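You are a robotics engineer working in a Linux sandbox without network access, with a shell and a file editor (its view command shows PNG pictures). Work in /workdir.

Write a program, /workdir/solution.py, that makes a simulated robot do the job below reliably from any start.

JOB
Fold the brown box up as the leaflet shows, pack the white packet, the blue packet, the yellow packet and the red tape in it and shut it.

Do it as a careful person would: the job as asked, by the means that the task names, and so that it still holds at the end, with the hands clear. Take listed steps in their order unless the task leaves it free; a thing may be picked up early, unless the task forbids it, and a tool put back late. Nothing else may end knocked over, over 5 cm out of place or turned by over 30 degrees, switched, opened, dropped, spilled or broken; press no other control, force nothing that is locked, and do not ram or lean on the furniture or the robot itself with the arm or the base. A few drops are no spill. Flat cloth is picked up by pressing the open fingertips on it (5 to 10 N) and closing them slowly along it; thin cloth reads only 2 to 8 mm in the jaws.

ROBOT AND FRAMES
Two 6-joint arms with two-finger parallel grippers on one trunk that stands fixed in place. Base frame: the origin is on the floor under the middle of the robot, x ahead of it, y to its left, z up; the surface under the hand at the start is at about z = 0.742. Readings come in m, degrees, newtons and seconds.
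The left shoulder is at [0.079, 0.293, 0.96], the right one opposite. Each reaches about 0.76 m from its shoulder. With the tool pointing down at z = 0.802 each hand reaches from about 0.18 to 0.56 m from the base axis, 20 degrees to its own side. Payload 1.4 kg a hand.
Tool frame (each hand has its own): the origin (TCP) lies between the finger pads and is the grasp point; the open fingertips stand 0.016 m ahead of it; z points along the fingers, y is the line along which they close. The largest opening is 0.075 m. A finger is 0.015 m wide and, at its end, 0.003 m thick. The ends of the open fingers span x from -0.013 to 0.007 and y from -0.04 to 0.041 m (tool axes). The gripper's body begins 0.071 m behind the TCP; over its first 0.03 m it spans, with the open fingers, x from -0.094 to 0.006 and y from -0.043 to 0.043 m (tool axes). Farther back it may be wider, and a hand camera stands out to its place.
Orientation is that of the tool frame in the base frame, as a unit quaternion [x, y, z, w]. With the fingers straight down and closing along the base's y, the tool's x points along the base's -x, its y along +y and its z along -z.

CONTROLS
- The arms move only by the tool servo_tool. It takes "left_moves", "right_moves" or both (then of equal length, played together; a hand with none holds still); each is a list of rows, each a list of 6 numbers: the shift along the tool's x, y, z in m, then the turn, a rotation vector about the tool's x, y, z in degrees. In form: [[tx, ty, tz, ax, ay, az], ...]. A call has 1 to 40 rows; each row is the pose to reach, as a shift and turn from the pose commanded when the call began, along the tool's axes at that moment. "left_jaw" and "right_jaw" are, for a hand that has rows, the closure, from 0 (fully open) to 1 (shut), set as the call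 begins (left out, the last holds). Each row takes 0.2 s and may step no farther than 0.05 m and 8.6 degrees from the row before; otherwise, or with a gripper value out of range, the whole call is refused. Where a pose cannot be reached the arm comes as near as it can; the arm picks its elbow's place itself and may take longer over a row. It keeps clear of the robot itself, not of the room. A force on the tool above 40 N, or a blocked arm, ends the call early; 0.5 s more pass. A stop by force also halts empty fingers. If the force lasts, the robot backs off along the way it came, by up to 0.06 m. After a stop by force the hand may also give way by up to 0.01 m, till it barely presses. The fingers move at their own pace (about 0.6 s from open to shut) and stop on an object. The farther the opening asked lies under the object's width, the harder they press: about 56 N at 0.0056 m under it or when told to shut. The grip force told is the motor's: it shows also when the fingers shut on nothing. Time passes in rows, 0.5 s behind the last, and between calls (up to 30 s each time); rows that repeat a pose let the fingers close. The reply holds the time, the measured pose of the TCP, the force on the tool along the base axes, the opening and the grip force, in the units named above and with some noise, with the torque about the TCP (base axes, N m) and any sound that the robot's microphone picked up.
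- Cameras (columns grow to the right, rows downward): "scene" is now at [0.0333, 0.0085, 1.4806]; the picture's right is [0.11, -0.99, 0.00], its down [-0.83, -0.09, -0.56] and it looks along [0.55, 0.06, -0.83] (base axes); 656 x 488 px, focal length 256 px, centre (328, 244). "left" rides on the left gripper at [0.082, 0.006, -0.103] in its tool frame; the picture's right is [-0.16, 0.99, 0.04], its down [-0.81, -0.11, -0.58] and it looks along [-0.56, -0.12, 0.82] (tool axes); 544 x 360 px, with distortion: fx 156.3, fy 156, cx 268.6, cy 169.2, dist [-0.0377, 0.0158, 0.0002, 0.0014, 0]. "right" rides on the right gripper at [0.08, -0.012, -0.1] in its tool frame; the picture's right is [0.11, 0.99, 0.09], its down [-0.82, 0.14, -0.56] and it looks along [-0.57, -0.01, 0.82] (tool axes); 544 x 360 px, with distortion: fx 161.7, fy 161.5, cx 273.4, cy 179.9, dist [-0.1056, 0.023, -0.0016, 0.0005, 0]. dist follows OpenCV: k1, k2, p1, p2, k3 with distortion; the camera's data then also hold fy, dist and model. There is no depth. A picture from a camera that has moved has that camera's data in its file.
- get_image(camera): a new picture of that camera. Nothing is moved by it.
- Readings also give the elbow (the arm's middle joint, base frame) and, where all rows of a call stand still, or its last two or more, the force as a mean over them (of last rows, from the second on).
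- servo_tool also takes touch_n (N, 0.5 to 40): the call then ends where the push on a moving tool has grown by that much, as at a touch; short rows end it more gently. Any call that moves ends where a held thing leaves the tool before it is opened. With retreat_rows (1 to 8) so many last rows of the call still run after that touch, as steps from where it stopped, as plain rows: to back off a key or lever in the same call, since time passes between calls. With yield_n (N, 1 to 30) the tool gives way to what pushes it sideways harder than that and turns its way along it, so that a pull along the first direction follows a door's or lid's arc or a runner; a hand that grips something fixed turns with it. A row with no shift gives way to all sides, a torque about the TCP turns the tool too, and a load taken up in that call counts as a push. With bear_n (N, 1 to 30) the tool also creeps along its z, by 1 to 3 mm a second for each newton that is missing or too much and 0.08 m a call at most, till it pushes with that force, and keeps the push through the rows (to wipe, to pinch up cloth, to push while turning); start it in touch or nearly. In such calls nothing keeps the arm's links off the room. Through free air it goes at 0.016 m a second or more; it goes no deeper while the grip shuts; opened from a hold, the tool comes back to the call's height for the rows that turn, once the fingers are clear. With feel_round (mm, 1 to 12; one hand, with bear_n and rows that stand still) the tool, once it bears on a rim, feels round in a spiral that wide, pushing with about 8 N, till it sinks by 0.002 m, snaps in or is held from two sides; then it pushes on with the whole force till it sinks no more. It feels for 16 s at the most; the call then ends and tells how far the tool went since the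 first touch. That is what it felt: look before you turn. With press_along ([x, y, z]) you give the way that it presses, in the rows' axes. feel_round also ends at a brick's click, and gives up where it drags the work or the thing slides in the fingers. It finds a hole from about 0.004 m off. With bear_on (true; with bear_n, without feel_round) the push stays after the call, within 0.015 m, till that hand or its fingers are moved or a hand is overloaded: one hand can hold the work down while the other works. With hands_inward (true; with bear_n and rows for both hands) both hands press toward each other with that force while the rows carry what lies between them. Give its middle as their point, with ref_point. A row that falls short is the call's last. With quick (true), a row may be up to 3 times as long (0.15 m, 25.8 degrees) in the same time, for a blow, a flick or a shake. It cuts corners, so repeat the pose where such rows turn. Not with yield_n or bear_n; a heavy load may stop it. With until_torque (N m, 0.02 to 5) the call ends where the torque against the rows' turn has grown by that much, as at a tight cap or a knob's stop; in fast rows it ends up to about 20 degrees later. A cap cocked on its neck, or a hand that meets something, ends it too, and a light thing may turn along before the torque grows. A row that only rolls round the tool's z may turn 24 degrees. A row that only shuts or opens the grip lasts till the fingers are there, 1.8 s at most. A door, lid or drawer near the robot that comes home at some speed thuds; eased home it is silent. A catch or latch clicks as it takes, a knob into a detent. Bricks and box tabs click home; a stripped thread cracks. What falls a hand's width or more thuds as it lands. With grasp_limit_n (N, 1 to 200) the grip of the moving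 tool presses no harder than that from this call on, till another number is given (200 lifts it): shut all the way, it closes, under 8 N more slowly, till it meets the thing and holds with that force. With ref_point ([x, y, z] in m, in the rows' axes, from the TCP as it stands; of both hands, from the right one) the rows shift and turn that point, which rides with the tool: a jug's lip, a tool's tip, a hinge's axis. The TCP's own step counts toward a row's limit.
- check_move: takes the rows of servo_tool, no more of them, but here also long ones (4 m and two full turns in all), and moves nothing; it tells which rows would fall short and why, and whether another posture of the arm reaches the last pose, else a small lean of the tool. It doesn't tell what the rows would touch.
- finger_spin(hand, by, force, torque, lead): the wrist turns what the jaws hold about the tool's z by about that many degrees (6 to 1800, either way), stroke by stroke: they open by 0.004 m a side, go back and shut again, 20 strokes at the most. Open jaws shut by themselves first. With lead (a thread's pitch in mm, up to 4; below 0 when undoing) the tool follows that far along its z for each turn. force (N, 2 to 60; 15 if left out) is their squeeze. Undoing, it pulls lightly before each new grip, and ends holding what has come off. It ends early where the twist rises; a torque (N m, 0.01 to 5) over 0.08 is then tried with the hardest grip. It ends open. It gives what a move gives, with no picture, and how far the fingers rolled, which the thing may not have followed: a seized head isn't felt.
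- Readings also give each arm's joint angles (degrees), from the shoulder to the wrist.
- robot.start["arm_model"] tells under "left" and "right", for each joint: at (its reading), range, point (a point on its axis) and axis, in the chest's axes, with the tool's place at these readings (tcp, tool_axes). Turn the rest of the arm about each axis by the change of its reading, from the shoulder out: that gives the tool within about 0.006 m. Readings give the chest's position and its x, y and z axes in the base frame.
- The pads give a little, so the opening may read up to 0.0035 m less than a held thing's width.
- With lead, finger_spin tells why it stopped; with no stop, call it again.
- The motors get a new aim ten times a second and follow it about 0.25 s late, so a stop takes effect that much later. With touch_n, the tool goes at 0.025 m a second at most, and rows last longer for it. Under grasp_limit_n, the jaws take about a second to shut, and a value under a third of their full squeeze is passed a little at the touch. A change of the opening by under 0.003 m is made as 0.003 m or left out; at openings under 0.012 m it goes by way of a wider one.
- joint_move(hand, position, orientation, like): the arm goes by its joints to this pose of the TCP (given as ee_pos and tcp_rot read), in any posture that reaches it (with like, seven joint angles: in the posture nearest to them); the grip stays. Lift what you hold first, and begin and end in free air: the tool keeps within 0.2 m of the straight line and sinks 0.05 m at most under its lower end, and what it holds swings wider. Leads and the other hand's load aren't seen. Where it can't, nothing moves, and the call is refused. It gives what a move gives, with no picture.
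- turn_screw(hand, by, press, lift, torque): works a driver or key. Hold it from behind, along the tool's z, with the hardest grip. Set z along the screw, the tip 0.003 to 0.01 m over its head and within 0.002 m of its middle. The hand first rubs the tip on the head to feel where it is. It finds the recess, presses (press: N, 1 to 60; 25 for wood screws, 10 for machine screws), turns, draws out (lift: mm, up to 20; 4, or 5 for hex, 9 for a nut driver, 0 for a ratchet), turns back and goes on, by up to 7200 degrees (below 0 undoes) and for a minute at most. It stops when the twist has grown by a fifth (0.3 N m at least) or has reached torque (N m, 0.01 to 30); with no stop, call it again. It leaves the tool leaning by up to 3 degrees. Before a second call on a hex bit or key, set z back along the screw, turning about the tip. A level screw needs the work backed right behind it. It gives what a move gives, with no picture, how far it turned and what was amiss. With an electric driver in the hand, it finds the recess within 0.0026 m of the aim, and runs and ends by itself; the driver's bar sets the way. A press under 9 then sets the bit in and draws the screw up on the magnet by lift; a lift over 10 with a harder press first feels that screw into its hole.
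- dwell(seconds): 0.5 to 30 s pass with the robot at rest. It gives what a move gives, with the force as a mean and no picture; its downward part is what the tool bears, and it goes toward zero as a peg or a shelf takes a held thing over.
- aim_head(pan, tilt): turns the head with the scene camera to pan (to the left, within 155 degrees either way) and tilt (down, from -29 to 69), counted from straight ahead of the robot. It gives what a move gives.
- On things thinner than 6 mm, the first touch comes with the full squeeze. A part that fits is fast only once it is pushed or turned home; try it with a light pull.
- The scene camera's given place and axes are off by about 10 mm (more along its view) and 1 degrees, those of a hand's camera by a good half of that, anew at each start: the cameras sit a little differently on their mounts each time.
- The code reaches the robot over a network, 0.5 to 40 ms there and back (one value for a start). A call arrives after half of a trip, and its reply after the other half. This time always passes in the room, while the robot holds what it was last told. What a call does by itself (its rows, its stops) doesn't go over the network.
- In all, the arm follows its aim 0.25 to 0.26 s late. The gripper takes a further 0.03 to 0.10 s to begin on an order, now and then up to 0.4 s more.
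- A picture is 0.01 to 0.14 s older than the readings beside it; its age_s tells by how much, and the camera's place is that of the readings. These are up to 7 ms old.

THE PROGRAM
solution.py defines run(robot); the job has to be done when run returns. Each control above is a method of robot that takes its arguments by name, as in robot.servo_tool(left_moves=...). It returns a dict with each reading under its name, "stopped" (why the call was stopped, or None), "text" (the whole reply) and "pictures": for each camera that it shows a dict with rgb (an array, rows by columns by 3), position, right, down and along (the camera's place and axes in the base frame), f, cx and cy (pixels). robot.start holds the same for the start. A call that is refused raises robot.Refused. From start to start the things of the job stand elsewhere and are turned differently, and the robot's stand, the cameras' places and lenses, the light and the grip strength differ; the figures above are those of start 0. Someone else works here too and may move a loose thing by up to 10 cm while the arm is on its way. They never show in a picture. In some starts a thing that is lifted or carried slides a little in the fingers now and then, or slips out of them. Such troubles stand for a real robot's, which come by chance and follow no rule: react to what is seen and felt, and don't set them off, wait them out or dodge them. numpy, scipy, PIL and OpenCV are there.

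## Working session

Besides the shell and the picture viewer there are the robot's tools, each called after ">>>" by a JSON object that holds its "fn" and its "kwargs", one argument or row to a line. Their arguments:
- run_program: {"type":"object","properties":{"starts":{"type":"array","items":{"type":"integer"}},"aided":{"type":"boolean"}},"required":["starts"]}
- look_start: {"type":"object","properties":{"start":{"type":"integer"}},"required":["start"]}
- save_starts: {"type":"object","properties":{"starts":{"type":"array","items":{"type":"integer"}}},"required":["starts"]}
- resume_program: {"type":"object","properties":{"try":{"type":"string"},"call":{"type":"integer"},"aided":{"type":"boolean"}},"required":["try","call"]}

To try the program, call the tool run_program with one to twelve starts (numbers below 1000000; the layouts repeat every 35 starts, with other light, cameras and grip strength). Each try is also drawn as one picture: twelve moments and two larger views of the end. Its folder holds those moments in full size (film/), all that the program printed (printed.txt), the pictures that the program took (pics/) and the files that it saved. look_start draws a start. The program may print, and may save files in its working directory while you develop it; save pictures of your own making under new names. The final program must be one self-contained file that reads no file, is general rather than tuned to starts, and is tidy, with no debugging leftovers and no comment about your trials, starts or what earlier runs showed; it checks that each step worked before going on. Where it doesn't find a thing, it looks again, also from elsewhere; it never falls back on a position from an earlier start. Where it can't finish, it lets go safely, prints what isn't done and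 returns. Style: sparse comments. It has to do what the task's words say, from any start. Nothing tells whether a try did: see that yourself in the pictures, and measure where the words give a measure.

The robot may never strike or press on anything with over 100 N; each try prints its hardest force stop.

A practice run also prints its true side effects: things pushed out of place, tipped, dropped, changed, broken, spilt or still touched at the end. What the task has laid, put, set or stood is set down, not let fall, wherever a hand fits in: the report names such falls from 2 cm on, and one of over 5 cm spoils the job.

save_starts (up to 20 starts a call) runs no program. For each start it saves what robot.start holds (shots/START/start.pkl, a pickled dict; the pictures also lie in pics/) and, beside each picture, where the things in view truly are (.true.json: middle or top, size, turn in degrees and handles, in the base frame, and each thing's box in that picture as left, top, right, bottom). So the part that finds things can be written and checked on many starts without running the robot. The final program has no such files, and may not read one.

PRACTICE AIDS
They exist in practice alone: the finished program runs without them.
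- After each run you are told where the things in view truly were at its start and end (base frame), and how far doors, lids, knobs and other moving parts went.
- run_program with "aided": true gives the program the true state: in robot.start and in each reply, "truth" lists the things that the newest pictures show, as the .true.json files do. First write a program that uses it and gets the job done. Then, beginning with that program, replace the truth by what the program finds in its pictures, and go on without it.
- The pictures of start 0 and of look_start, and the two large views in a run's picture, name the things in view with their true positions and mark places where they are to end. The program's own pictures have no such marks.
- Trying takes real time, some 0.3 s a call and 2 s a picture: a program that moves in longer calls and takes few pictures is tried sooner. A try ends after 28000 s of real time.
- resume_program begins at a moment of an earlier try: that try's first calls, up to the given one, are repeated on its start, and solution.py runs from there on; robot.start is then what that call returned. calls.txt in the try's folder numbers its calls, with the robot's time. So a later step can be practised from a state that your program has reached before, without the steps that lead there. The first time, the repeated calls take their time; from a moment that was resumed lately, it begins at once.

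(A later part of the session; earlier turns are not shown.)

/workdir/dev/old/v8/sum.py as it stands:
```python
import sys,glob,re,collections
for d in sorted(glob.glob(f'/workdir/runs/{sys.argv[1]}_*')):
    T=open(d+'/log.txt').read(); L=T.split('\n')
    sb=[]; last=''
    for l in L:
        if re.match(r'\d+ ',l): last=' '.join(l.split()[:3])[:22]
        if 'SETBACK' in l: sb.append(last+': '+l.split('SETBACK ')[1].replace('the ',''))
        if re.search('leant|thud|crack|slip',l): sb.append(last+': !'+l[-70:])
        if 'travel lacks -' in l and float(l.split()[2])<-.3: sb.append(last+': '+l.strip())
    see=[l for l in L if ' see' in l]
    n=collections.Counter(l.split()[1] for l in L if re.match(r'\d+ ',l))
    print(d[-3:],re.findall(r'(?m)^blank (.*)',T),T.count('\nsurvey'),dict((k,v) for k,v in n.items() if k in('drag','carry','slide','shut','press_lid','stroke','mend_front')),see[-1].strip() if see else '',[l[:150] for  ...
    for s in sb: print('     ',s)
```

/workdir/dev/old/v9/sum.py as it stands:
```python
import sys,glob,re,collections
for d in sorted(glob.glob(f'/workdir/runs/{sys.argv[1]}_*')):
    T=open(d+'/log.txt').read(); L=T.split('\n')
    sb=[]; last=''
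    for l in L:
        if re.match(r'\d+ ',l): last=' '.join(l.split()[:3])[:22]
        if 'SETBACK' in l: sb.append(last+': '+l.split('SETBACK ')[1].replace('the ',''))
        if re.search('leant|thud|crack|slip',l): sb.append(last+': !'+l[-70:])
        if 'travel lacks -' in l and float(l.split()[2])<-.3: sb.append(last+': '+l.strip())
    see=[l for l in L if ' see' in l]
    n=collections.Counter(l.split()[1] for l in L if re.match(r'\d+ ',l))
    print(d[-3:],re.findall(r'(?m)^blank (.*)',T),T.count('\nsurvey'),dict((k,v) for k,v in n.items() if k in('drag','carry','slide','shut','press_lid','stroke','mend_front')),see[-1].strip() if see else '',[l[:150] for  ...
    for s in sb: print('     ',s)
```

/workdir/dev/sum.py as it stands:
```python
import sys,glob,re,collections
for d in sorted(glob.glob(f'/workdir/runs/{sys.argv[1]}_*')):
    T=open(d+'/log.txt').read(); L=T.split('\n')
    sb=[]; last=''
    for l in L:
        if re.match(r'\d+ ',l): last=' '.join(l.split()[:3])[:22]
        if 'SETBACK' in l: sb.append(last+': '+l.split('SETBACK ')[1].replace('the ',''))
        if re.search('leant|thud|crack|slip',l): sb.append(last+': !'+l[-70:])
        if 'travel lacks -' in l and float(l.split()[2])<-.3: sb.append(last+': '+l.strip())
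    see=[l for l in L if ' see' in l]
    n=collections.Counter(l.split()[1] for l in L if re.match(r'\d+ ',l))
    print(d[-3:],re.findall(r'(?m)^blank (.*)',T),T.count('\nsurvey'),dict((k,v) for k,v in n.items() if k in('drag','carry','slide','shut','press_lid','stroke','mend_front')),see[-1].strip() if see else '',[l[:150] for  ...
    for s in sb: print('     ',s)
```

>>> {"fn": "run_program", "kwargs": {
  "starts": [628,595,598,599,606,607,609,610,613,614,616,617],
  "aided": true
}}

```text
start 628: the program ran to its end; ended at 1814 s after 865 calls; force stops 0; side effects: none; picture: runs/120_start628/film.png
truly, at the start (base frame, m): brown box middle [0.337, -0.055, 0.748], turned 137.0 degrees; white packet middle [0.511, 0.249, 0.757], turned 27.0 degrees; brown box inside top [0.336, -0.056, 0.749], turned 137.0 degrees; blue packet middle [0.705, -0.054, 0.757], turned -91.0 degrees; yellow packet middle [0.588, -0.039, 0.756], turned -139.0 degrees; red tape middle [0.555, 0.074, 0.756], turned 147.0 degrees; brown box back wall middle [0.253, -0.144, 0.748], turned to -0.0 degrees (shut 90.0, open 0.0); brown box left back ear middle [0.339, -0.224, 0.748], turned to 0.0 degrees (shut 90.0, open 0.0); brown box left side middle [0.422, -0.135, 0.748], turned to 0.0 degrees (shut 90.0, open 0.0); brown box right back ear middle [0.168, -0.064, 0.748], turned to 0.0 degrees (shut 90.0, open 0.0); brown box right side middle [0.251, 0.025, 0.748], turned to -0.0 degrees (shut 90.0, open 0.0); brown box lid middle [0.173, -0.23, 0.748], turned to 0.0 degrees (shut 90.0, open 0.0); medium buffing wheel middle [0.456, 0.418, 0.753], turned -125.0 degrees; brown box front wall middle [0.42, 0.035, 0.748], turned to -0.0 degrees (shut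 90.0, open 0.0); brown box left lid wing middle [0.249, -0.305, 0.748], turned to 0.0 degrees (shut 90.0, open 0.0); brown box left front ear middle [0.506, -0.045, 0.748], turned to -0.0 degrees (shut 90.0, open 0.0)
truly, at the end (base frame, m): brown box middle [0.384, 0.08, 0.748], turned 168.0 degrees; medium buffing wheel middle [0.456, 0.418, 0.753], turned -125.0 degrees; battery cell middle [-0.112, -0.696, 0.785], turned 50.0 degrees; battery cell middle [-0.145, -0.667, 0.785], turned 50.0 degrees
truly, parts that move: brown box back wall turns from 90 (shut) to 0 (open) degrees: -0 at the start, -0.3 to 90.5 on the way, 87.7 at the end; brown box left back ear turns from 90 (shut) to 0 (open) degrees: 0 at the start, -26 to 148.4 on the way, 89.5 at the end; brown box left side turns from 90 (shut) to 0 (open) degrees: 0 at the start, 0 to 147.2 on the way, 89.7 at the end; brown box right back ear turns from 90 (shut) to 0 (open) degrees: 0 at the start, -16.9 to 160.6 on the way, 89.5 at the end; brown box right side turns from 90 (shut) to 0 (open) degrees: -0 at the start, -0 to 143.7 on the way, 90 at the end; brown box lid turns from 90 (shut) to 0 (open) degrees: 0 at the start, -4.2 to 94.4 on the way, 94.4 at the end; brown box front wall turns from 90 (shut) to 0 (open) degrees: -0 at the start, -0.9 to 90.7 on the way, 89.5 at the end; brown box left lid wing turns from 90 (shut) to 0 (open) degrees: 0 at the start, 0 to 160 on the way, 93.9 at the end

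start 595: the program ran to its end; ended at 1654 s after 799 calls; force stops 1, the hardest at 40 N; side effects: none; picture: runs/120_start595/film.png
truly, at the start (base frame, m): brown box middle [0.477, -0.112, 0.743], turned -168.0 degrees; white packet middle [0.636, 0.15, 0.753], turned -162.0 degrees; brown box inside top [0.477, -0.113, 0.745], turned -168.0 degrees; blue packet middle [0.384, 0.172, 0.752], turned 8.0 degrees; yellow packet middle [0.716, 0.171, 0.752], turned 163.0 degrees; red tape middle [0.513, 0.161, 0.751], turned -162.0 degrees; brown box right side middle [0.362, -0.136, 0.743], turned to 0.0 degrees (shut 90.0, open 0.0); brown box right front ear middle [0.337, -0.016, 0.743], turned to -0.0 degrees (shut 90.0, open 0.0); brown box right back ear middle [0.387, -0.255, 0.743], turned to 0.0 degrees (shut 90.0, open 0.0); brown box inner wall middle [0.44, 0.064, 0.743], turned to 0.0 degrees (shut 90.0, open 0.0); large buffing wheel middle [0.311, 0.322, 0.749], turned -113.0 degrees; brown box wall top middle [0.446, 0.036, 0.743], turned to -0.0 degrees (shut 90.0, open 0.0); brown box front wall middle [0.451, 0.008, 0.743], turned to -0.0 degrees (shut 90.0, open 0.0); medium buffing wheel middle [0.198, 0.311, 0.749], turned -28.0 degrees; brown box back wall middle [0.502, -0.231, 0.743], turned to -0.0 degrees (shut 90.0, open 0.0); small buffing wheel middle [0.431, 0.339, 0.749], turned -111.0 degrees
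truly, at the end (base frame, m): brown box middle [0.429, -0.002, 0.743], turned -177.0 degrees; polishing case middle [0.274, 0.587, 0.779], turned -86.0 degrees; medium buffing wheel middle [0.198, 0.311, 0.749], turned -28.0 degrees; large buffing wheel middle [0.311, 0.322, 0.749], turned -113.0 degrees; white polish bar middle [0.463, 0.528, 0.754], turned -84.0 degrees; brown polish bar middle [0.468, 0.471, 0.754], turned -82.0 degrees; oil bottle middle [0.478, 0.419, 0.78], turned -70.0 degrees; green polish bar middle [0.482, 0.585, 0.754], turned -76.0 degrees; small buffing wheel middle [0.431, 0.339, 0.749], turned -111.0 degrees; wax tin middle [0.475, 0.672, 0.755], turned -41.0 degrees
truly, parts that move: brown box right side turns from 90 (shut) to 0 (open) degrees: 0 at the start, 0 to 142.8 on the way, 89.8 at the end; brown box right front ear turns from 90 (shut) to 0 (open) degrees: -0 at the start, -14.1 to 150.4 on the way, 89.6 at the end; brown box right back ear turns from 90 (shut) to 0 (open) degrees: 0 at the start, -14.4 to 151.3 on the way, 89.5 at the end; brown box inner wall turns from 90 (shut) to 0 (open) degrees: 0 at the start, -0.6 to 108.8 on the way, 84.8 at the end; brown box wall top turns from 90 (shut) to 0 (open) degrees: -0 at the start, -0 to 98.1 on the way, 94.4 at the end; brown box front wall turns from 90 (shut) to 0 (open) degrees: -0 at the start, -0.1 to 92.2 on the way, 89.5 at the end; brown box back wall turns from 90 (shut) to 0 (open) degrees: -0 at the start, -0.2 to 90.5 on the way, 87.7 at the end; brown box right lid wing turns from 90 (shut) to 0 (open) degrees: 0 at the start, 0 to 162.5 on the way, 95.3 at the end

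start 598: the program ran to its end; ended at 1720 s after 810 calls; force stops 1, the hardest at 40 N; side effects: none; picture: runs/120_start598/film.png
truly, at the start (base frame, m): brown box middle [0.469, -0.127, 0.742], turned -176.0 degrees; white packet middle [0.376, 0.218, 0.751], turned -180.0 degrees; brown box inside top [0.469, -0.128, 0.743], turned -176.0 degrees; blue packet middle [0.542, 0.135, 0.751], turned 23.0 degrees; yellow packet middle [0.396, 0.14, 0.75], turned -135.0 degrees; red tape middle [0.661, 0.154, 0.75], turned 43.0 degrees; brown box right side middle [0.352, -0.136, 0.742], turned to 0.0 degrees (shut 90.0, open 0.0); brown box right front ear middle [0.343, -0.014, 0.742], turned to -0.0 degrees (shut 90.0, open 0.0); brown box right back ear middle [0.361, -0.257, 0.742], turned to 0.0 degrees (shut 90.0, open 0.0); brown box front wall middle [0.459, -0.005, 0.742], turned to -0.0 degrees (shut 90.0, open 0.0); large buffing wheel middle [0.244, 0.276, 0.747], turned -90.0 degrees; brown box wall top middle [0.457, 0.024, 0.742], turned to -0.0 degrees (shut 90.0, open 0.0); brown box back wall middle [0.478, -0.249, 0.742], turned to -0.0 degrees (shut 90.0, open 0.0); small buffing wheel middle [0.36, 0.302, 0.747], turned -87.0 degrees; brown box inner wall middle [0.455, 0.052, 0.742], turned to 0.0 degrees (shut 90.0, open 0.0); knurled nut middle [0.419, 0.308, 0.748], turned 69.0 degrees
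truly, at the end (base frame, m): brown box middle [0.405, -0.007, 0.742], turned 169.0 degrees; polishing case middle [0.212, 0.519, 0.777], turned -85.0 degrees; white polish bar middle [0.388, 0.516, 0.752], turned -83.0 degrees; brown polish bar middle [0.403, 0.465, 0.752], turned -88.0 degrees; green polish bar middle [0.415, 0.577, 0.752], turned -74.0 degrees; oil bottle middle [0.438, 0.39, 0.778], turned -39.0 degrees; large buffing wheel middle [0.244, 0.276, 0.747], turned -90.0 degrees; wax tin middle [0.408, 0.678, 0.753], turned -70.0 degrees; small buffing wheel middle [0.36, 0.302, 0.747], turned -87.0 degrees; knurled nut middle [0.419, 0.308, 0.748], turned 69.0 degrees; polishing kit leaflet middle [0.609, 0.553, 0.873], turned -85.0 degrees
truly, parts that move: brown box right side turns from 90 (shut) to 0 (open) degrees: 0 at the start, 0 to 137.5 on the way, 89.6 at the end; brown box right front ear turns from 90 (shut) to 0 (open) degrees: -0 at the start, -4.3 to 139.3 on the way, 89.6 at the end; brown box right back ear turns from 90 (shut) to 0 (open) degrees: 0 at the start, -4.5 to 138.3 on the way, 89.5 at the end; brown box front wall turns from 90 (shut) to 0 (open) degrees: -0 at the start, -0.1 to 91.9 on the way, 89.4 at the end; brown box wall top turns from 90 (shut) to 0 (open) degrees: -0 at the start, -0 to 98.3 on the way, 90.9 at the end; brown box back wall turns from 90 (shut) to 0 (open) degrees: -0 at the start, -0.7 to 90.5 on the way, 87.7 at the end; brown box inner wall turns from 90 (shut) to 0 (open) degrees: 0 at the start, -0.9 to 108.2 on the way, 88.4 at the end; brown box right lid wing turns from 90 (shut) to 0 (open) degrees: 0 at the start, 0 to 159.8 on the way, 93.8 at the end

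start 599: the program ran to its end; ended at 1746 s after 836 calls; force stops 0; side effects: none; picture: runs/120_start599/film.png
truly, at the start (base frame, m): brown box middle [0.393, -0.143, 0.75], turned 168.0 degrees; white packet middle [0.421, 0.098, 0.76], turned -165.0 degrees; brown box inside top [0.392, -0.144, 0.752], turned 168.0 degrees; blue packet middle [0.313, 0.122, 0.759], turned 141.0 degrees; yellow packet middle [0.442, 0.166, 0.759], turned -8.0 degrees; red tape middle [0.593, 0.143, 0.758], turned 104.0 degrees; polishing case middle [0.243, 0.525, 0.786], turned -91.0 degrees; brown box right side middle [0.278, -0.118, 0.75], turned to 0.0 degrees (shut 90.0, open 0.0); brown box right front ear middle [0.304, 0.002, 0.75], turned to -0.0 degrees (shut 90.0, open 0.0); brown box front wall middle [0.418, -0.023, 0.75], turned to -0.0 degrees (shut 90.0, open 0.0); brown box wall top middle [0.424, 0.005, 0.75], turned to -0.0 degrees (shut 90.0, open 0.0); brown box right back ear middle [0.253, -0.237, 0.75], turned to 0.0 degrees (shut 90.0, open 0.0); oil bottle middle [0.404, 0.349, 0.787], turned -82.0 degrees; brown box back wall middle [0.367, -0.262, 0.75], turned to -0.0 degrees (shut 90.0, open 0.0); brown polish bar middle [0.436, 0.437, 0.761], turned -100.0 degrees; brown box inner wall middle [0.43, 0.033, 0.75], turned to 0.0 degrees (shut 90.0, open 0.0)
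truly, at the end (base frame, m): brown box middle [0.433, -0.063, 0.75], turned 178.0 degrees; polishing case middle [0.243, 0.525, 0.786], turned -91.0 degrees; green polish bar middle [0.433, 0.558, 0.761], turned -97.0 degrees; large buffing wheel middle [0.254, 0.286, 0.756], turned -91.0 degrees; oil bottle middle [0.404, 0.349, 0.787], turned -82.0 degrees; brown polish bar middle [0.436, 0.437, 0.761], turned -100.0 degrees; small buffing wheel middle [0.328, 0.301, 0.756], turned -99.0 degrees; wax tin middle [0.451, 0.629, 0.762], turned -39.0 degrees; white polish bar middle [0.477, 0.498, 0.761], turned -102.0 degrees; knurled nut middle [0.405, 0.284, 0.756], turned 139.0 degrees
truly, parts that move: brown box right side turns from 90 (shut) to 0 (open) degrees: 0 at the start, 0 to 145.9 on the way, 89.9 at the end; brown box right front ear turns from 90 (shut) to 0 (open) degrees: -0 at the start, -22 to 150.7 on the way, 89.6 at the end; brown box front wall turns from 90 (shut) to 0 (open) degrees: -0 at the start, -0.7 to 90.6 on the way, 89.5 at the end; brown box wall top turns from 90 (shut) to 0 (open) degrees: -0 at the start, -0.1 to 98.3 on the way, 94.4 at the end; brown box right back ear turns from 90 (shut) to 0 (open) degrees: 0 at the start, -22.3 to 153.2 on the way, 89.5 at the end; brown box back wall turns from 90 (shut) to 0 (open) degrees: -0 at the start, -0.5 to 90.5 on the way, 87.7 at the end; brown box inner wall turns from 90 (shut) to 0 (open) degrees: 0 at the start, -1.4 to 109.2 on the way, 85 at the end; brown box left side turns from 90 (shut) to 0 (open) degrees: 0 at the start, 0 to 147.5 on the way, 89.7 at the end

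start 606: the program ran to its end; ended at 1818 s after 812 calls; force stops 1, the hardest at 40 N; side effects: none; picture: runs/120_start606/film.png
truly, at the start (base frame, m): brown box middle [0.353, -0.222, 0.737], turned -178.0 degrees; white packet middle [0.469, 0.031, 0.747], turned -86.0 degrees; brown box inside top [0.353, -0.224, 0.739], turned -178.0 degrees; blue packet middle [0.423, 0.141, 0.746], turned -23.0 degrees; yellow packet middle [0.59, 0.116, 0.746], turned 100.0 degrees; red tape middle [0.342, 0.101, 0.745], turned -73.0 degrees; small buffing wheel middle [0.346, 0.251, 0.743], turned -126.0 degrees; brown box inner wall middle [0.345, -0.042, 0.737], turned to 0.0 degrees (shut 90.0, open 0.0); large buffing wheel middle [0.261, 0.29, 0.743], turned -118.0 degrees; brown box wall top middle [0.346, -0.071, 0.737], turned to -0.0 degrees (shut 90.0, open 0.0); brown box front wall middle [0.348, -0.1, 0.737], turned to -0.0 degrees (shut 90.0, open 0.0); brown box right front ear middle [0.231, -0.105, 0.737], turned to -0.0 degrees (shut 90.0, open 0.0); brown box right side middle [0.236, -0.227, 0.737], turned to 0.0 degrees (shut 90.0, open 0.0); medium buffing wheel middle [0.181, 0.298, 0.743], turned -137.0 degrees; oil bottle middle [0.335, 0.366, 0.774], turned -46.0 degrees; knurled nut middle [0.403, 0.345, 0.743], turned 59.0 degrees
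truly, at the end (base frame, m): brown box middle [0.428, -0.041, 0.737], turned 177.0 degrees; polishing case middle [0.208, 0.556, 0.773], turned -97.0 degrees; oil bottle middle [0.335, 0.366, 0.774], turned -46.0 degrees; white polish bar middle [0.398, 0.488, 0.748], turned -90.0 degrees; medium buffing wheel middle [0.181, 0.298, 0.743], turned -137.0 degrees; large buffing wheel middle [0.261, 0.29, 0.743], turned -118.0 degrees; green polish bar middle [0.449, 0.555, 0.748], turned -80.0 degrees; wax tin middle [0.444, 0.624, 0.749], turned -104.0 degrees; brown polish bar middle [0.446, 0.42, 0.748], turned -59.0 degrees; knurled nut middle [0.403, 0.345, 0.743], turned 59.0 degrees; small buffing wheel middle [0.346, 0.251, 0.743], turned -126.0 degrees
truly, parts that move: brown box inner wall turns from 90 (shut) to 0 (open) degrees: 0 at the start, 0 to 109.2 on the way, 84.9 at the end; brown box wall top turns from 90 (shut) to 0 (open) degrees: -0 at the start, -0.1 to 98.1 on the way, 94.3 at the end; brown box front wall turns from 90 (shut) to 0 (open) degrees: -0 at the start, -0.1 to 90.7 on the way, 89.5 at the end; brown box right front ear turns from 90 (shut) to 0 (open) degrees: -0 at the start, -17.5 to 152.9 on the way, 89.6 at the end; brown box right side turns from 90 (shut) to 0 (open) degrees: 0 at the start, 0 to 144.1 on the way, 89.7 at the end; brown box left front ear turns from 90 (shut) to 0 (open) degrees: -0 at the start, -24.1 to 154.4 on the way, 89.6 at the end; brown box left side turns from 90 (shut) to 0 (open) degrees: 0 at the start, 0 to 146.8 on the way, 89.7 at the end; brown box right back ear turns from 90 (shut) to 0 (open) degrees: 0 at the start, -17.8 to 154.1 on the way, 89.5 at the end

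start 607: the program ran to its end; ended at 1465 s after 689 calls; force stops 1, the hardest at 40 N; side effects: none; picture: runs/120_start607/film.png
truly, at the start (base frame, m): brown box middle [0.423, -0.181, 0.744], turned 175.0 degrees; white packet middle [0.575, 0.109, 0.753], turned 72.0 degrees; brown box inside top [0.422, -0.182, 0.745], turned 175.0 degrees; blue packet middle [0.495, 0.056, 0.753], turned -138.0 degrees; yellow packet middle [0.442, 0.14, 0.752], turned 131.0 degrees; red tape middle [0.327, 0.122, 0.752], turned -177.0 degrees; polishing case middle [0.27, 0.514, 0.779], turned -92.0 degrees; brown box right side middle [0.306, -0.169, 0.744], turned to 0.0 degrees (shut 90.0, open 0.0); brown box right front ear middle [0.318, -0.048, 0.744], turned to -0.0 degrees (shut 90.0, open 0.0); green polish bar middle [0.45, 0.544, 0.754], turned -76.0 degrees; white polish bar middle [0.452, 0.476, 0.754], turned -90.0 degrees; brown box front wall middle [0.434, -0.059, 0.744], turned to -0.0 degrees (shut 90.0, open 0.0); brown box wall top middle [0.437, -0.03, 0.744], turned to -0.0 degrees (shut 90.0, open 0.0); brown polish bar middle [0.459, 0.421, 0.754], turned -88.0 degrees; brown box right back ear middle [0.295, -0.291, 0.744], turned to 0.0 degrees (shut 90.0, open 0.0); brown box inner wall middle [0.44, -0.002, 0.744], turned to 0.0 degrees (shut 90.0, open 0.0)
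truly, at the end (base frame, m): brown box middle [0.411, -0.092, 0.744], turned 178.0 degrees; brown box inside top [0.411, -0.093, 0.745], turned 178.0 degrees; polishing case middle [0.27, 0.514, 0.779], turned -92.0 degrees; green polish bar middle [0.45, 0.544, 0.754], turned -76.0 degrees; white polish bar middle [0.452, 0.476, 0.754], turned -90.0 degrees; brown polish bar middle [0.459, 0.421, 0.754], turned -88.0 degrees; large buffing wheel middle [0.284, 0.243, 0.749], turned -113.0 degrees; wax tin middle [0.47, 0.665, 0.755], turned -57.0 degrees; oil bottle middle [0.496, 0.367, 0.78], turned -123.0 degrees; small buffing wheel middle [0.355, 0.23, 0.749], turned -112.0 degrees
truly, parts that move: brown box right side turns from 90 (shut) to 0 (open) degrees: 0 at the start, 0 to 144.1 on the way, 89.7 at the end; brown box right front ear turns from 90 (shut) to 0 (open) degrees: -0 at the start, -17.3 to 150.4 on the way, 89.6 at the end; brown box front wall turns from 90 (shut) to 0 (open) degrees: -0 at the start, -0.8 to 90.9 on the way, 89.5 at the end; brown box wall top turns from 90 (shut) to 0 (open) degrees: -0 at the start, -0 to 98.2 on the way, 94.5 at the end; brown box right back ear turns from 90 (shut) to 0 (open) degrees: 0 at the start, -17.6 to 154.9 on the way, 89.5 at the end; brown box inner wall turns from 90 (shut) to 0 (open) degrees: 0 at the start, -0.2 to 108.4 on the way, 84.8 at the end; brown box back wall turns from 90 (shut) to 0 (open) degrees: -0 at the start, -0.6 to 90.5 on the way, 87.7 at the end; brown box left side turns from 90 (shut) to 0 (open) degrees: 0 at the start, 0 to 151.4 on the way, 89.7 at the end

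start 609: the program ran to its end; ended at 1481 s after 724 calls; force stops 1, the hardest at 40 N; side effects: none; picture: runs/120_start609/film.png
truly, at the start (base frame, m): brown box middle [0.387, -0.088, 0.747], turned -165.0 degrees; white packet middle [0.489, 0.19, 0.757], turned 21.0 degrees; brown box inside top [0.388, -0.089, 0.749], turned -165.0 degrees; blue packet middle [0.387, 0.283, 0.756], turned -50.0 degrees; yellow packet middle [0.285, 0.167, 0.756], turned 30.0 degrees; red tape middle [0.637, 0.204, 0.755], turned 76.0 degrees; brown box right side middle [0.274, -0.118, 0.747], turned to 0.0 degrees (shut 90.0, open 0.0); brown box right front ear middle [0.243, 0.001, 0.747], turned to -0.0 degrees (shut 90.0, open 0.0); small buffing wheel middle [0.264, 0.311, 0.753], turned -88.0 degrees; brown box front wall middle [0.356, 0.031, 0.747], turned to -0.0 degrees (shut 90.0, open 0.0); brown box wall top middle [0.348, 0.059, 0.747], turned to -0.0 degrees (shut 90.0, open 0.0); large buffing wheel middle [0.182, 0.325, 0.753], turned -83.0 degrees; oil bottle middle [0.301, 0.429, 0.784], turned -123.0 degrees; knurled nut middle [0.367, 0.388, 0.753], turned 119.0 degrees; brown box inner wall middle [0.341, 0.086, 0.747], turned to 0.0 degrees (shut 90.0, open 0.0); brown box right back ear middle [0.305, -0.235, 0.747], turned to 0.0 degrees (shut 90.0, open 0.0)
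truly, at the end (base frame, m): brown box middle [0.416, -0.022, 0.747], turned 177.0 degrees; polishing case middle [0.141, 0.591, 0.783], turned -88.0 degrees; oil bottle middle [0.301, 0.429, 0.784], turned -123.0 degrees; white polish bar middle [0.315, 0.562, 0.758], turned -81.0 degrees; brown polish bar middle [0.381, 0.514, 0.758], turned -57.0 degrees; large buffing wheel middle [0.182, 0.325, 0.753], turned -83.0 degrees; knurled nut middle [0.367, 0.388, 0.753], turned 119.0 degrees; small buffing wheel middle [0.264, 0.311, 0.753], turned -88.0 degrees; polishing kit leaflet middle [0.535, 0.607, 0.878], turned -83.0 degrees
truly, parts that move: brown box right side turns from 90 (shut) to 0 (open) degrees: 0 at the start, 0 to 148.8 on the way, 90 at the end; brown box right front ear turns from 90 (shut) to 0 (open) degrees: -0 at the start, -29.3 to 143.3 on the way, 89.6 at the end; brown box front wall turns from 90 (shut) to 0 (open) degrees: -0 at the start, -0.1 to 90.6 on the way, 89.5 at the end; brown box wall top turns from 90 (shut) to 0 (open) degrees: -0 at the start, -0.1 to 98.1 on the way, 94.4 at the end; brown box inner wall turns from 90 (shut) to 0 (open) degrees: 0 at the start, -0.4 to 105.6 on the way, 84.8 at the end; brown box right back ear turns from 90 (shut) to 0 (open) degrees: 0 at the start, -29.8 to 156.8 on the way, 89.5 at the end; brown box back wall turns from 90 (shut) to 0 (open) degrees: -0 at the start, -0.6 to 90.5 on the way, 87.7 at the end; brown box right lid wing turns from 90 (shut) to 0 (open) degrees: 0 at the start, 0 to 158 on the way, 92.6 at the end

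start 610: the program ran to its end; ended at 1524 s after 728 calls; force stops 0; side effects: none; picture: runs/120_start610/film.png
truly, at the start (base frame, m): brown box middle [0.485, -0.212, 0.742], turned 167.0 degrees; white packet middle [0.522, 0.101, 0.752], turned -173.0 degrees; brown box inside top [0.484, -0.214, 0.744], turned 167.0 degrees; blue packet middle [0.621, 0.098, 0.751], turned -4.0 degrees; yellow packet middle [0.362, 0.107, 0.751], turned 71.0 degrees; red tape middle [0.604, 0.162, 0.75], turned -126.0 degrees; polishing case middle [0.226, 0.542, 0.778], turned -85.0 degrees; white polish bar middle [0.429, 0.507, 0.753], turned -89.0 degrees; brown polish bar middle [0.435, 0.421, 0.753], turned -67.0 degrees; brown box right side middle [0.371, -0.186, 0.742], turned to 0.0 degrees (shut 90.0, open 0.0); brown box right front ear middle [0.398, -0.067, 0.742], turned to -0.0 degrees (shut 90.0, open 0.0); small buffing wheel middle [0.399, 0.331, 0.748], turned -43.0 degrees; large buffing wheel middle [0.284, 0.267, 0.748], turned -85.0 degrees; green polish bar middle [0.434, 0.574, 0.753], turned -68.0 degrees; oil bottle middle [0.47, 0.352, 0.779], turned -116.0 degrees; medium buffing wheel middle [0.2, 0.259, 0.748], turned -85.0 degrees
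truly, at the end (base frame, m): brown box middle [0.389, -0.038, 0.742], turned -178.0 degrees; polishing case middle [0.226, 0.542, 0.778], turned -85.0 degrees; white polish bar middle [0.429, 0.507, 0.753], turned -89.0 degrees; green polish bar middle [0.434, 0.574, 0.753], turned -68.0 degrees; brown polish bar middle [0.435, 0.421, 0.753], turned -67.0 degrees; wax tin middle [0.398, 0.684, 0.754], turned -67.0 degrees; medium buffing wheel middle [0.2, 0.259, 0.748], turned -85.0 degrees; large buffing wheel middle [0.284, 0.267, 0.748], turned -85.0 degrees; small buffing wheel middle [0.399, 0.331, 0.748], turned -43.0 degrees; oil bottle middle [0.47, 0.352, 0.779], turned -116.0 degrees; knurled nut middle [0.46, 0.267, 0.748], turned 44.0 degrees
truly, parts that move: brown box right side turns from 90 (shut) to 0 (open) degrees: 0 at the start, 0 to 143.9 on the way, 89.8 at the end; brown box right front ear turns from 90 (shut) to 0 (open) degrees: -0 at the start, -17.1 to 150.9 on the way, 89.6 at the end; brown box right back ear turns from 90 (shut) to 0 (open) degrees: 0 at the start, -17.4 to 154.4 on the way, 89.5 at the end; brown box front wall turns from 90 (shut) to 0 (open) degrees: -0 at the start, -0.1 to 91.6 on the way, 89.5 at the end; brown box right lid wing turns from 90 (shut) to 0 (open) degrees: 0 at the start, 0 to 160.1 on the way, 93.9 at the end; brown box lid flap turns from 90 (shut) to 0 (open) degrees: 0 at the start, 0 to 101 on the way, 85.1 at the end; brown box lid turns from 90 (shut) to 0 (open) degrees: 0 at the start, -3.6 to 94.4 on the way, 94.4 at the end; brown box wall top turns from 90 (shut) to 0 (open) degrees: -0 at the start, -0 to 97.4 on the way, 94.4 at the end

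start 613: the program ran to its end; ended at 1698 s after 819 calls; force stops 1, the hardest at 40 N; side effects: none; picture: runs/120_start613/film.png
truly, at the start (base frame, m): brown box middle [0.468, -0.077, 0.744], turned 167.0 degrees; white packet middle [0.606, 0.258, 0.754], turned -155.0 degrees; brown box inside top [0.467, -0.079, 0.746], turned 167.0 degrees; blue packet middle [0.535, 0.242, 0.753], turned -81.0 degrees; yellow packet middle [0.387, 0.157, 0.753], turned -120.0 degrees; red tape middle [0.392, 0.252, 0.752], turned 152.0 degrees; brown box right side middle [0.353, -0.052, 0.744], turned to 0.0 degrees (shut 90.0, open 0.0); brown box right front ear middle [0.38, 0.067, 0.744], turned to -0.0 degrees (shut 90.0, open 0.0); brown box right back ear middle [0.327, -0.171, 0.744], turned to 0.0 degrees (shut 90.0, open 0.0); large buffing wheel middle [0.296, 0.362, 0.75], turned -66.0 degrees; brown box front wall middle [0.494, 0.042, 0.744], turned to -0.0 degrees (shut 90.0, open 0.0); small buffing wheel middle [0.406, 0.37, 0.75], turned -92.0 degrees; brown box back wall middle [0.441, -0.197, 0.744], turned to -0.0 degrees (shut 90.0, open 0.0); medium buffing wheel middle [0.197, 0.373, 0.75], turned -64.0 degrees; brown box wall top middle [0.5, 0.07, 0.744], turned to -0.0 degrees (shut 90.0, open 0.0); brown box inner wall middle [0.507, 0.098, 0.744], turned to -0.0 degrees (shut 90.0, open 0.0)
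truly, at the end (base frame, m): brown box inside top [0.416, -0.009, 0.746], turned -175.0 degrees; polishing case middle [0.255, 0.638, 0.78], turned -90.0 degrees; medium buffing wheel middle [0.197, 0.373, 0.75], turned -64.0 degrees; large buffing wheel middle [0.296, 0.362, 0.75], turned -66.0 degrees; white polish bar middle [0.437, 0.615, 0.755], turned -83.0 degrees; small buffing wheel middle [0.406, 0.37, 0.75], turned -92.0 degrees; oil bottle middle [0.498, 0.461, 0.781], turned -106.0 degrees; brown polish bar middle [0.493, 0.537, 0.755], turned -120.0 degrees; green polish bar middle [0.443, 0.695, 0.755], turned -92.0 degrees; knurled nut middle [0.497, 0.401, 0.75], turned 66.0 degrees; wax tin middle [0.472, 0.758, 0.756], turned -57.0 degrees
truly, parts that move: brown box right side turns from 90 (shut) to 0 (open) degrees: 0 at the start, 0 to 142.9 on the way, 89.9 at the end; brown box right front ear turns from 90 (shut) to 0 (open) degrees: -0 at the start, -14.2 to 148.9 on the way, 89.6 at the end; brown box right back ear turns from 90 (shut) to 0 (open) degrees: 0 at the start, -14.4 to 160.8 on the way, 89.5 at the end; brown box front wall turns from 90 (shut) to 0 (open) degrees: -0 at the start, -0.7 to 90.7 on the way, 89.5 at the end; brown box back wall turns from 90 (shut) to 0 (open) degrees: -0 at the start, -0.5 to 90.6 on the way, 87.7 at the end; brown box wall top turns from 90 (shut) to 0 (open) degrees: -0 at the start, -0.1 to 98 on the way, 94.6 at the end; brown box inner wall turns from 90 (shut) to 0 (open) degrees: -0 at the start, -0 to 110.6 on the way, 84.7 at the end; brown box right lid wing turns from 90 (shut) to 0 (open) degrees: 0 at the start, 0 to 160 on the way, 94 at the end

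start 614: the program ran to its end; ended at 1543 s after 744 calls; force stops 2, the hardest at 40 N; side effects: none; picture: runs/120_start614/film.png
truly, at the start (base frame, m): brown box middle [0.443, -0.089, 0.744], turned -170.0 degrees; white packet middle [0.328, 0.15, 0.754], turned 83.0 degrees; brown box inside top [0.443, -0.09, 0.746], turned -170.0 degrees; blue packet middle [0.412, 0.249, 0.753], turned -88.0 degrees; yellow packet middle [0.54, 0.229, 0.753], turned 100.0 degrees; red tape middle [0.623, 0.205, 0.752], turned 133.0 degrees; brown box right side middle [0.328, -0.11, 0.744], turned to 0.0 degrees (shut 90.0, open 0.0); brown box right front ear middle [0.306, 0.011, 0.744], turned to -0.0 degrees (shut 90.0, open 0.0); brown box right back ear middle [0.35, -0.229, 0.744], turned to 0.0 degrees (shut 90.0, open 0.0); small buffing wheel middle [0.323, 0.352, 0.75], turned -105.0 degrees; brown box front wall middle [0.421, 0.032, 0.744], turned to -0.0 degrees (shut 90.0, open 0.0); brown box back wall middle [0.465, -0.209, 0.744], turned to -0.0 degrees (shut 90.0, open 0.0); brown box wall top middle [0.416, 0.06, 0.744], turned to -0.0 degrees (shut 90.0, open 0.0); large buffing wheel middle [0.247, 0.356, 0.75], turned -83.0 degrees; brown box inner wall middle [0.411, 0.088, 0.744], turned to 0.0 degrees (shut 90.0, open 0.0); knurled nut middle [0.4, 0.39, 0.75], turned 83.0 degrees
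truly, at the end (base frame, m): brown box middle [0.426, -0.021, 0.744], turned -177.0 degrees; polishing case middle [0.216, 0.612, 0.78], turned -87.0 degrees; oil bottle middle [0.369, 0.444, 0.781], turned -86.0 degrees; large buffing wheel middle [0.247, 0.356, 0.75], turned -83.0 degrees; white polish bar middle [0.396, 0.593, 0.755], turned -90.0 degrees; small buffing wheel middle [0.323, 0.352, 0.75], turned -105.0 degrees; brown polish bar middle [0.412, 0.53, 0.755], turned -86.0 degrees; knurled nut middle [0.4, 0.39, 0.75], turned 83.0 degrees; green polish bar middle [0.436, 0.662, 0.755], turned -62.0 degrees; wax tin middle [0.399, 0.778, 0.756], turned -71.0 degrees; battery cell middle [0.401, -0.839, 0.781], turned 93.0 degrees
truly, parts that move: brown box right side turns from 90 (shut) to 0 (open) degrees: 0 at the start, 0 to 145.2 on the way, 89.9 at the end; brown box right front ear turns from 90 (shut) to 0 (open) degrees: -0 at the start, -20.2 to 149.9 on the way, 89.6 at the end; brown box right back ear turns from 90 (shut) to 0 (open) degrees: 0 at the start, -20.5 to 156.2 on the way, 89.5 at the end; brown box front wall turns from 90 (shut) to 0 (open) degrees: -0 at the start, -0.3 to 91.5 on the way, 89.5 at the end; brown box back wall turns from 90 (shut) to 0 (open) degrees: -0 at the start, -0.6 to 90.5 on the way, 87.7 at the end; brown box wall top turns from 90 (shut) to 0 (open) degrees: -0 at the start, -0 to 98.2 on the way, 94.4 at the end; brown box inner wall turns from 90 (shut) to 0 (open) degrees: 0 at the start, 0 to 108.6 on the way, 84.8 at the end; brown box right lid wing turns from 90 (shut) to 0 (open) degrees: 0 at the start, 0 to 162.7 on the way, 95.7 at the end

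start 616: the program ran to its end; ended at 1966 s after 938 calls; force stops 2, the hardest at 40 N; side effects: none; picture: runs/120_start616/film.png
truly, at the start (base frame, m): brown box middle [0.386, -0.063, 0.75], turned 174.0 degrees; white packet middle [0.472, 0.172, 0.759], turned 78.0 degrees; brown box inside top [0.386, -0.065, 0.751], turned 174.0 degrees; blue packet middle [0.594, 0.135, 0.759], turned 65.0 degrees; yellow packet middle [0.4, 0.222, 0.758], turned -19.0 degrees; red tape middle [0.324, 0.18, 0.758], turned 21.0 degrees; brown box right side middle [0.27, -0.05, 0.75], turned to 0.0 degrees (shut 90.0, open 0.0); brown box back wall middle [0.373, -0.185, 0.75], turned to -0.0 degrees (shut 90.0, open 0.0); brown box right back ear middle [0.256, -0.171, 0.75], turned to 0.0 degrees (shut 90.0, open 0.0); brown box inner wall middle [0.407, 0.115, 0.75], turned to 0.0 degrees (shut 90.0, open 0.0); brown box wall top middle [0.404, 0.087, 0.75], turned to -0.0 degrees (shut 90.0, open 0.0); brown box right front ear middle [0.284, 0.072, 0.75], turned to -0.0 degrees (shut 90.0, open 0.0); brown box front wall middle [0.4, 0.058, 0.75], turned to -0.0 degrees (shut 90.0, open 0.0); brown box left side middle [0.503, -0.076, 0.75], turned to 0.0 degrees (shut 90.0, open 0.0); brown box left back ear middle [0.489, -0.197, 0.75], turned to 0.0 degrees (shut 90.0, open 0.0); knurled nut middle [0.372, 0.383, 0.756], turned 108.0 degrees
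truly, at the end (base frame, m): brown box middle [0.409, -0.025, 0.75], turned 166.0 degrees; polishing case middle [0.211, 0.621, 0.785], turned -91.0 degrees; large buffing wheel middle [0.226, 0.389, 0.755], turned -96.0 degrees; small buffing wheel middle [0.301, 0.381, 0.755], turned -74.0 degrees; oil bottle middle [0.413, 0.492, 0.786], turned -107.0 degrees; brown polish bar middle [0.396, 0.544, 0.76], turned -87.0 degrees; white polish bar middle [0.39, 0.594, 0.76], turned -89.0 degrees; knurled nut middle [0.372, 0.383, 0.756], turned 108.0 degrees; battery cell middle [0.322, -0.838, 0.787], turned 89.0 degrees; battery cell middle [0.366, -0.838, 0.787], turned 89.0 degrees; drilled block middle [0.322, -0.86, 0.76], turned -91.0 degrees; battery cell middle [0.41, -0.839, 0.787], turned 89.0 degrees
truly, parts that move: brown box right side turns from 90 (shut) to 0 (open) degrees: 0 at the start, 0 to 142.6 on the way, 89.9 at the end; brown box back wall turns from 90 (shut) to 0 (open) degrees: -0 at the start, -0.8 to 90.5 on the way, 87.7 at the end; brown box right back ear turns from 90 (shut) to 0 (open) degrees: 0 at the start, -13.9 to 154.3 on the way, 89.5 at the end; brown box inner wall turns from 90 (shut) to 0 (open) degrees: 0 at the start, 0 to 110.4 on the way, 85.6 at the end; brown box wall top turns from 90 (shut) to 0 (open) degrees: -0 at the start, -0.1 to 96.4 on the way, 93.7 at the end; brown box right front ear turns from 90 (shut) to 0 (open) degrees: -0 at the start, -13.6 to 151.5 on the way, 89.6 at the end; brown box front wall turns from 90 (shut) to 0 (open) degrees: -0 at the start, -0.1 to 91.3 on the way, 89.5 at the end; brown box left side turns from 90 (shut) to 0 (open) degrees: 0 at the start, 0 to 143.6 on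 the way, 89.6 at the end

start 617: the program ran to its end; ended at 1639 s after 767 calls; force stops 0; side effects: none; picture: runs/120_start617/film.png
truly, at the start (base frame, m): brown box middle [0.511, -0.081, 0.734], turned -163.0 degrees; white packet middle [0.438, 0.16, 0.744], turned 73.0 degrees; brown box inside top [0.512, -0.082, 0.736], turned -163.0 degrees; blue packet middle [0.538, 0.228, 0.743], turned -17.0 degrees; yellow packet middle [0.688, 0.286, 0.743], turned -157.0 degrees; red tape middle [0.627, 0.227, 0.742], turned 44.0 degrees; brown box right front ear middle [0.363, 0.002, 0.734], turned to -0.0 degrees (shut 90.0, open 0.0); brown box right side middle [0.399, -0.115, 0.734], turned to 0.0 degrees (shut 90.0, open 0.0); large buffing wheel middle [0.298, 0.335, 0.74], turned -53.0 degrees; small buffing wheel middle [0.391, 0.332, 0.74], turned -93.0 degrees; medium buffing wheel middle [0.195, 0.346, 0.74], turned -85.0 degrees; brown box front wall middle [0.475, 0.036, 0.734], turned to -0.0 degrees (shut 90.0, open 0.0); knurled nut middle [0.445, 0.363, 0.74], turned 53.0 degrees; brown box wall top middle [0.466, 0.064, 0.734], turned to -0.0 degrees (shut 90.0, open 0.0); brown box inner wall middle [0.458, 0.091, 0.734], turned to 0.0 degrees (shut 90.0, open 0.0); brown box right back ear middle [0.435, -0.231, 0.734], turned to 0.0 degrees (shut 90.0, open 0.0)
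truly, at the end (base frame, m): brown box middle [0.44, 0.001, 0.734], turned -174.0 degrees; polishing case middle [0.275, 0.589, 0.77], turned -84.0 degrees; medium buffing wheel middle [0.195, 0.346, 0.74], turned -85.0 degrees; large buffing wheel middle [0.298, 0.335, 0.74], turned -53.0 degrees; brown polish bar middle [0.457, 0.531, 0.745], turned -80.0 degrees; small buffing wheel middle [0.391, 0.332, 0.74], turned -93.0 degrees; oil bottle middle [0.49, 0.477, 0.771], turned -124.0 degrees; white polish bar middle [0.467, 0.587, 0.745], turned -86.0 degrees; green polish bar middle [0.461, 0.641, 0.745], turned -93.0 degrees; knurled nut middle [0.445, 0.363, 0.74], turned 53.0 degrees; wax tin middle [0.478, 0.732, 0.746], turned -52.0 degrees
truly, parts that move: brown box right front ear turns from 90 (shut) to 0 (open) degrees: -0 at the start, -26.7 to 150.9 on the way, 89.6 at the end; brown box right side turns from 90 (shut) to 0 (open) degrees: 0 at the start, 0 to 147.6 on the way, 89.9 at the end; brown box front wall turns from 90 (shut) to 0 (open) degrees: -0 at the start, -0.8 to 90.6 on the way, 89.5 at the end; brown box wall top turns from 90 (shut) to 0 (open) degrees: -0 at the start, -0 to 98.2 on the way, 94.4 at the end; brown box inner wall turns from 90 (shut) to 0 (open) degrees: 0 at the start, 0 to 109.6 on the way, 84.9 at the end; brown box right back ear turns from 90 (shut) to 0 (open) degrees: 0 at the start, -27.1 to 156.3 on the way, 89.5 at the end; brown box right lid wing turns from 90 (shut) to 0 (open) degrees: 0 at the start, 0 to 159.8 on the way, 93.6 at the end; brown box left front ear turns from 90 (shut) to 0 (open) degrees: -0 at the start, -72.2 to 155.9 on the way, 89.6 at the end
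```

```bash
cd /workdir/dev; python3 sum.py 120
```

```text
595 [] 1 {'stroke': 20, 'drag': 3, 'carry': 5, 'slide': 1, 'shut': 1} 798 see2 0.81 bw=92/88 lid=89/94 flap=99/85!?32 ['DONE 799 1653.6'] 
      69 stroke right: right hand was stopped
      359 roll_front l(-45,0: inner wall jams
      665 carry blue: blue packet is not carried off
598 [] 1 {'stroke': 21, 'drag': 2, 'carry': 4, 'shut': 1} 809 see4 0.77 bw=87/88 lid=94/94 flap=90/85 RBe=80/90! LBe=83 ['DONE 810 1720.0'] 
      183 stroke left: right hand was stopped
      376 roll_front l(-25,0: inner wall jams
599 [] 1 {'stroke': 24, 'drag': 5, 'carry': 4, 'shut': 1} 835 see4 0.77 bw=93 lid=88/94 flap=87/85 ['DONE 836 1746.4'] 
      403 roll_front l(-25,0: inner wall jams
606 [] 1 {'stroke': 25, 'drag': 5, 'carry': 5, 'shut': 1} 810 see2 0.79 POSE!-4,4/0 bw=92/88 lid=89/94 flap=69/85! ['DONE 812 1817.9'] 
      73 stroke left: right hand was stopped
607 [] 1 {'stroke': 21, 'drag': 2, 'carry': 4, 'shut': 1} 688 see3 0.77 bw=90/88 lid=91/94 flap=99/85! ['DONE 689 1465.1'] 
      65 stroke right: right hand was stopped
609 [] 1 {'stroke': 20, 'drag': 3, 'carry': 4, 'shut': 1} 723 see4 0.80 bw=88/88 lid=93/94 flap=80/85 ['DONE 724 1480.6'] 
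      76 stroke left: right hand was stopped
610 [] 1 {'stroke': 17, 'drag': 2, 'carry': 7, 'shut': 1} 727 see2 0.76 bw=93/88 lid=88/94 flap=69/85! ['DONE 728 1523.9'] 
      292 roll_front l(-45,0: inner wall jams
      567 carry red: red tape is not carried off
      588 carry red: red tape is not carried off
613 [] 1 {'stroke': 20, 'drag': 3, 'carry': 7, 'shut': 1} 818 see5 0.79 bw=92/88 lid=88/94 flap=96/85! RBe=-1/90! ['DONE 819 1698.2'] 
      151 stroke left: right hand was stopped
      669 carry white: white packet is not carried off
      732 carry yellow: yellow packet is not carried off
614 [] 1 {'stroke': 19, 'drag': 3, 'carry': 4, 'shut': 1} 743 see3 0.80 bw=91/88 lid=90/94 flap=77/85! ['DONE 744 1543.3'] 
      64 stroke right: right hand was stopped
      168 stroke left: right hand was stopped
      328 roll_front l(-25,0: inner wall jams
616 [] 1 {'stroke': 31, 'drag': 5, 'carry': 4, 'shut': 1} 937 see4 0.77 bw=90/88 lid=91/94 flap=101/85! ['DONE 938 1966.4'] 
      57 stroke left: right hand was stopped
      105 stroke left: right hand was stopped
617 [] 1 {'stroke': 22, 'drag': 3, 'carry': 5, 'shut': 1} 766 see2 0.82 bw=93/88 lid=88/94 flap=70/85! ['DONE 767 1639.1'] 
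628 [] 1 {'stroke': 19, 'drag': 5, 'carry': 8, 'slide': 4, 'shut': 1} 864 see3 0.75 bw=89/88 lid=92/94 flap=107/85! ['DONE 865 1814.1'] 
      255 carry red: red tape is not seen under hand
      682 carry yellow: yellow packet is not seen under hand
      754 slide blue: blue packet doesn't follow finger
```

```bash
cd /workdir/dev; ls; cat final.py; cat lint.py; cat b.sh
```

```text
aided.py
arm.py
b.sh
blind.txt
body.py
brief.py
build.py
carton.py
dbg.py
e1.py
e2.py
e3.py
e4.py
e_.py
eall.sh
ed.py
ends.py
final.py
fold.py
fs.py
i1.py
i2.py
i3.py
i4.py
i5.py
i6.py
i7.py
iall.sh
job.py
k1.py
kin.py
last.sh
layouts.pkl
lint.py
log.txt
mall.sh
mock.py
mont.py
old
pack.py
plan.py
r1.py
r2.py
r3.py
r4.py
r5.py
resume.txt
rig.py
s1.py
s2.py
s3.py
show.py
spot.py
st1.py
sum.py
t1.py
t10.py
t11.py
t12.py
t13.py
t14.py
t2.py
t3.py
t4.py
t5.py
t6.py
t7.py
t8.py
t9.py
top.py
track.py
vis.py
w1.py
watch.py
x1.py
x2.py
x3.py
x4.py
x5.py
x6.py
x7.py
import re,sys,ast
out=[]
for f in 'kin arm body carton vis track spot rig plan watch fold pack job'.split():
    t=open(f'/workdir/dev/{f}.py').read()
    t=re.sub(r'(?m)^from \w+ import \*\n','',t)
    t=re.sub(r'(?m)^.*  #D\n','',t)
    t=re.sub(r'(?m)^( *).*  #D (.*)$',r'\1\2',t)
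    t=re.sub(r'(?m); self\.say\(.*\)$','',t)
    out.append(t.strip('\n'))
t='\n\n\n'.join(out)+'\n'
ast.parse(t)
assert not re.search(r'(?<!np\.)\blog\(|say\(|dbg|WHYS|\.why\b|#D',t)
open(sys.argv[1] if sys.argv[1:] else '/workdir/solution.py','w').write(t)
print(t.count('\n'),'lines')
import ast,sys,collections,builtins,re
src=open('/workdir/solution.py').read(); T=ast.parse(src)
loads=collections.Counter(); 
for n in ast.walk(T):
    if isinstance(n,ast.Name) and isinstance(n.ctx,ast.Load): loads[n.id]+=1
    if isinstance(n,ast.Attribute) and isinstance(n.ctx,ast.Load): loads['.'+n.attr]+=1
defined=set(dir(builtins))
for n in ast.walk(T):
    if isinstance(n,(ast.FunctionDef,ast.ClassDef)):
        defined.add(n.name)
        if not loads[n.name]+loads['.'+n.name] and not n.name.startswith('__'): print('unused def',n.name,n.lineno)
    if isinstance(n,ast.alias):
        k=n.asname or n.name; defined.add(k)
        if not loads[k]: print('unused import',k)
    if isinstance(n,ast.Name) and isinstance(n.ctx,ast.Store):
        defined.add(n.id)
        if not loads[n.id]+loads['.'+n.id] and n.id!='_': print('unused name',n.id,n.lineno)
    if isinstance(n,ast.Attribute) and isinstance(n.ctx,ast.Store) and not loads['.'+n.attr]: print('unused attr',n.attr,n.lineno)
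    if isinstance(n,ast.arg): defined.add(n.arg)
    if isinstance(n,ast.FunctionDef):
        L={m.id for m in ast.walk(n) if isinstance(m,ast.Name) and isinstance(m.ctx,ast.Load)}
        S={m.id for m in ast.walk(n) if isinstance(m,ast.Name) and isinstance(m.ctx,ast.Store)}|{a.arg for a in n.args.args}
        if S-L-{'_','self'}: print('unused local',n.name,n.lineno,S-L-{'_','self'})
print('undefined',[k for k in loads if k[0]!='.' and k not in defined])
print('long',[(i+1,len(l)) for i,l in enumerate(src.split('\n')) if len(l)>150])
cd /workdir/dev; python3 build.py kin arm body carton vis track spot rig plan watch fold pack job dbg $@ && python3 -m pyflakes /workdir/solution.py 2>/dev/null | head; python3 -c "import ast;ast.parse(open(\"/workdir/solution.py\").read())"
```

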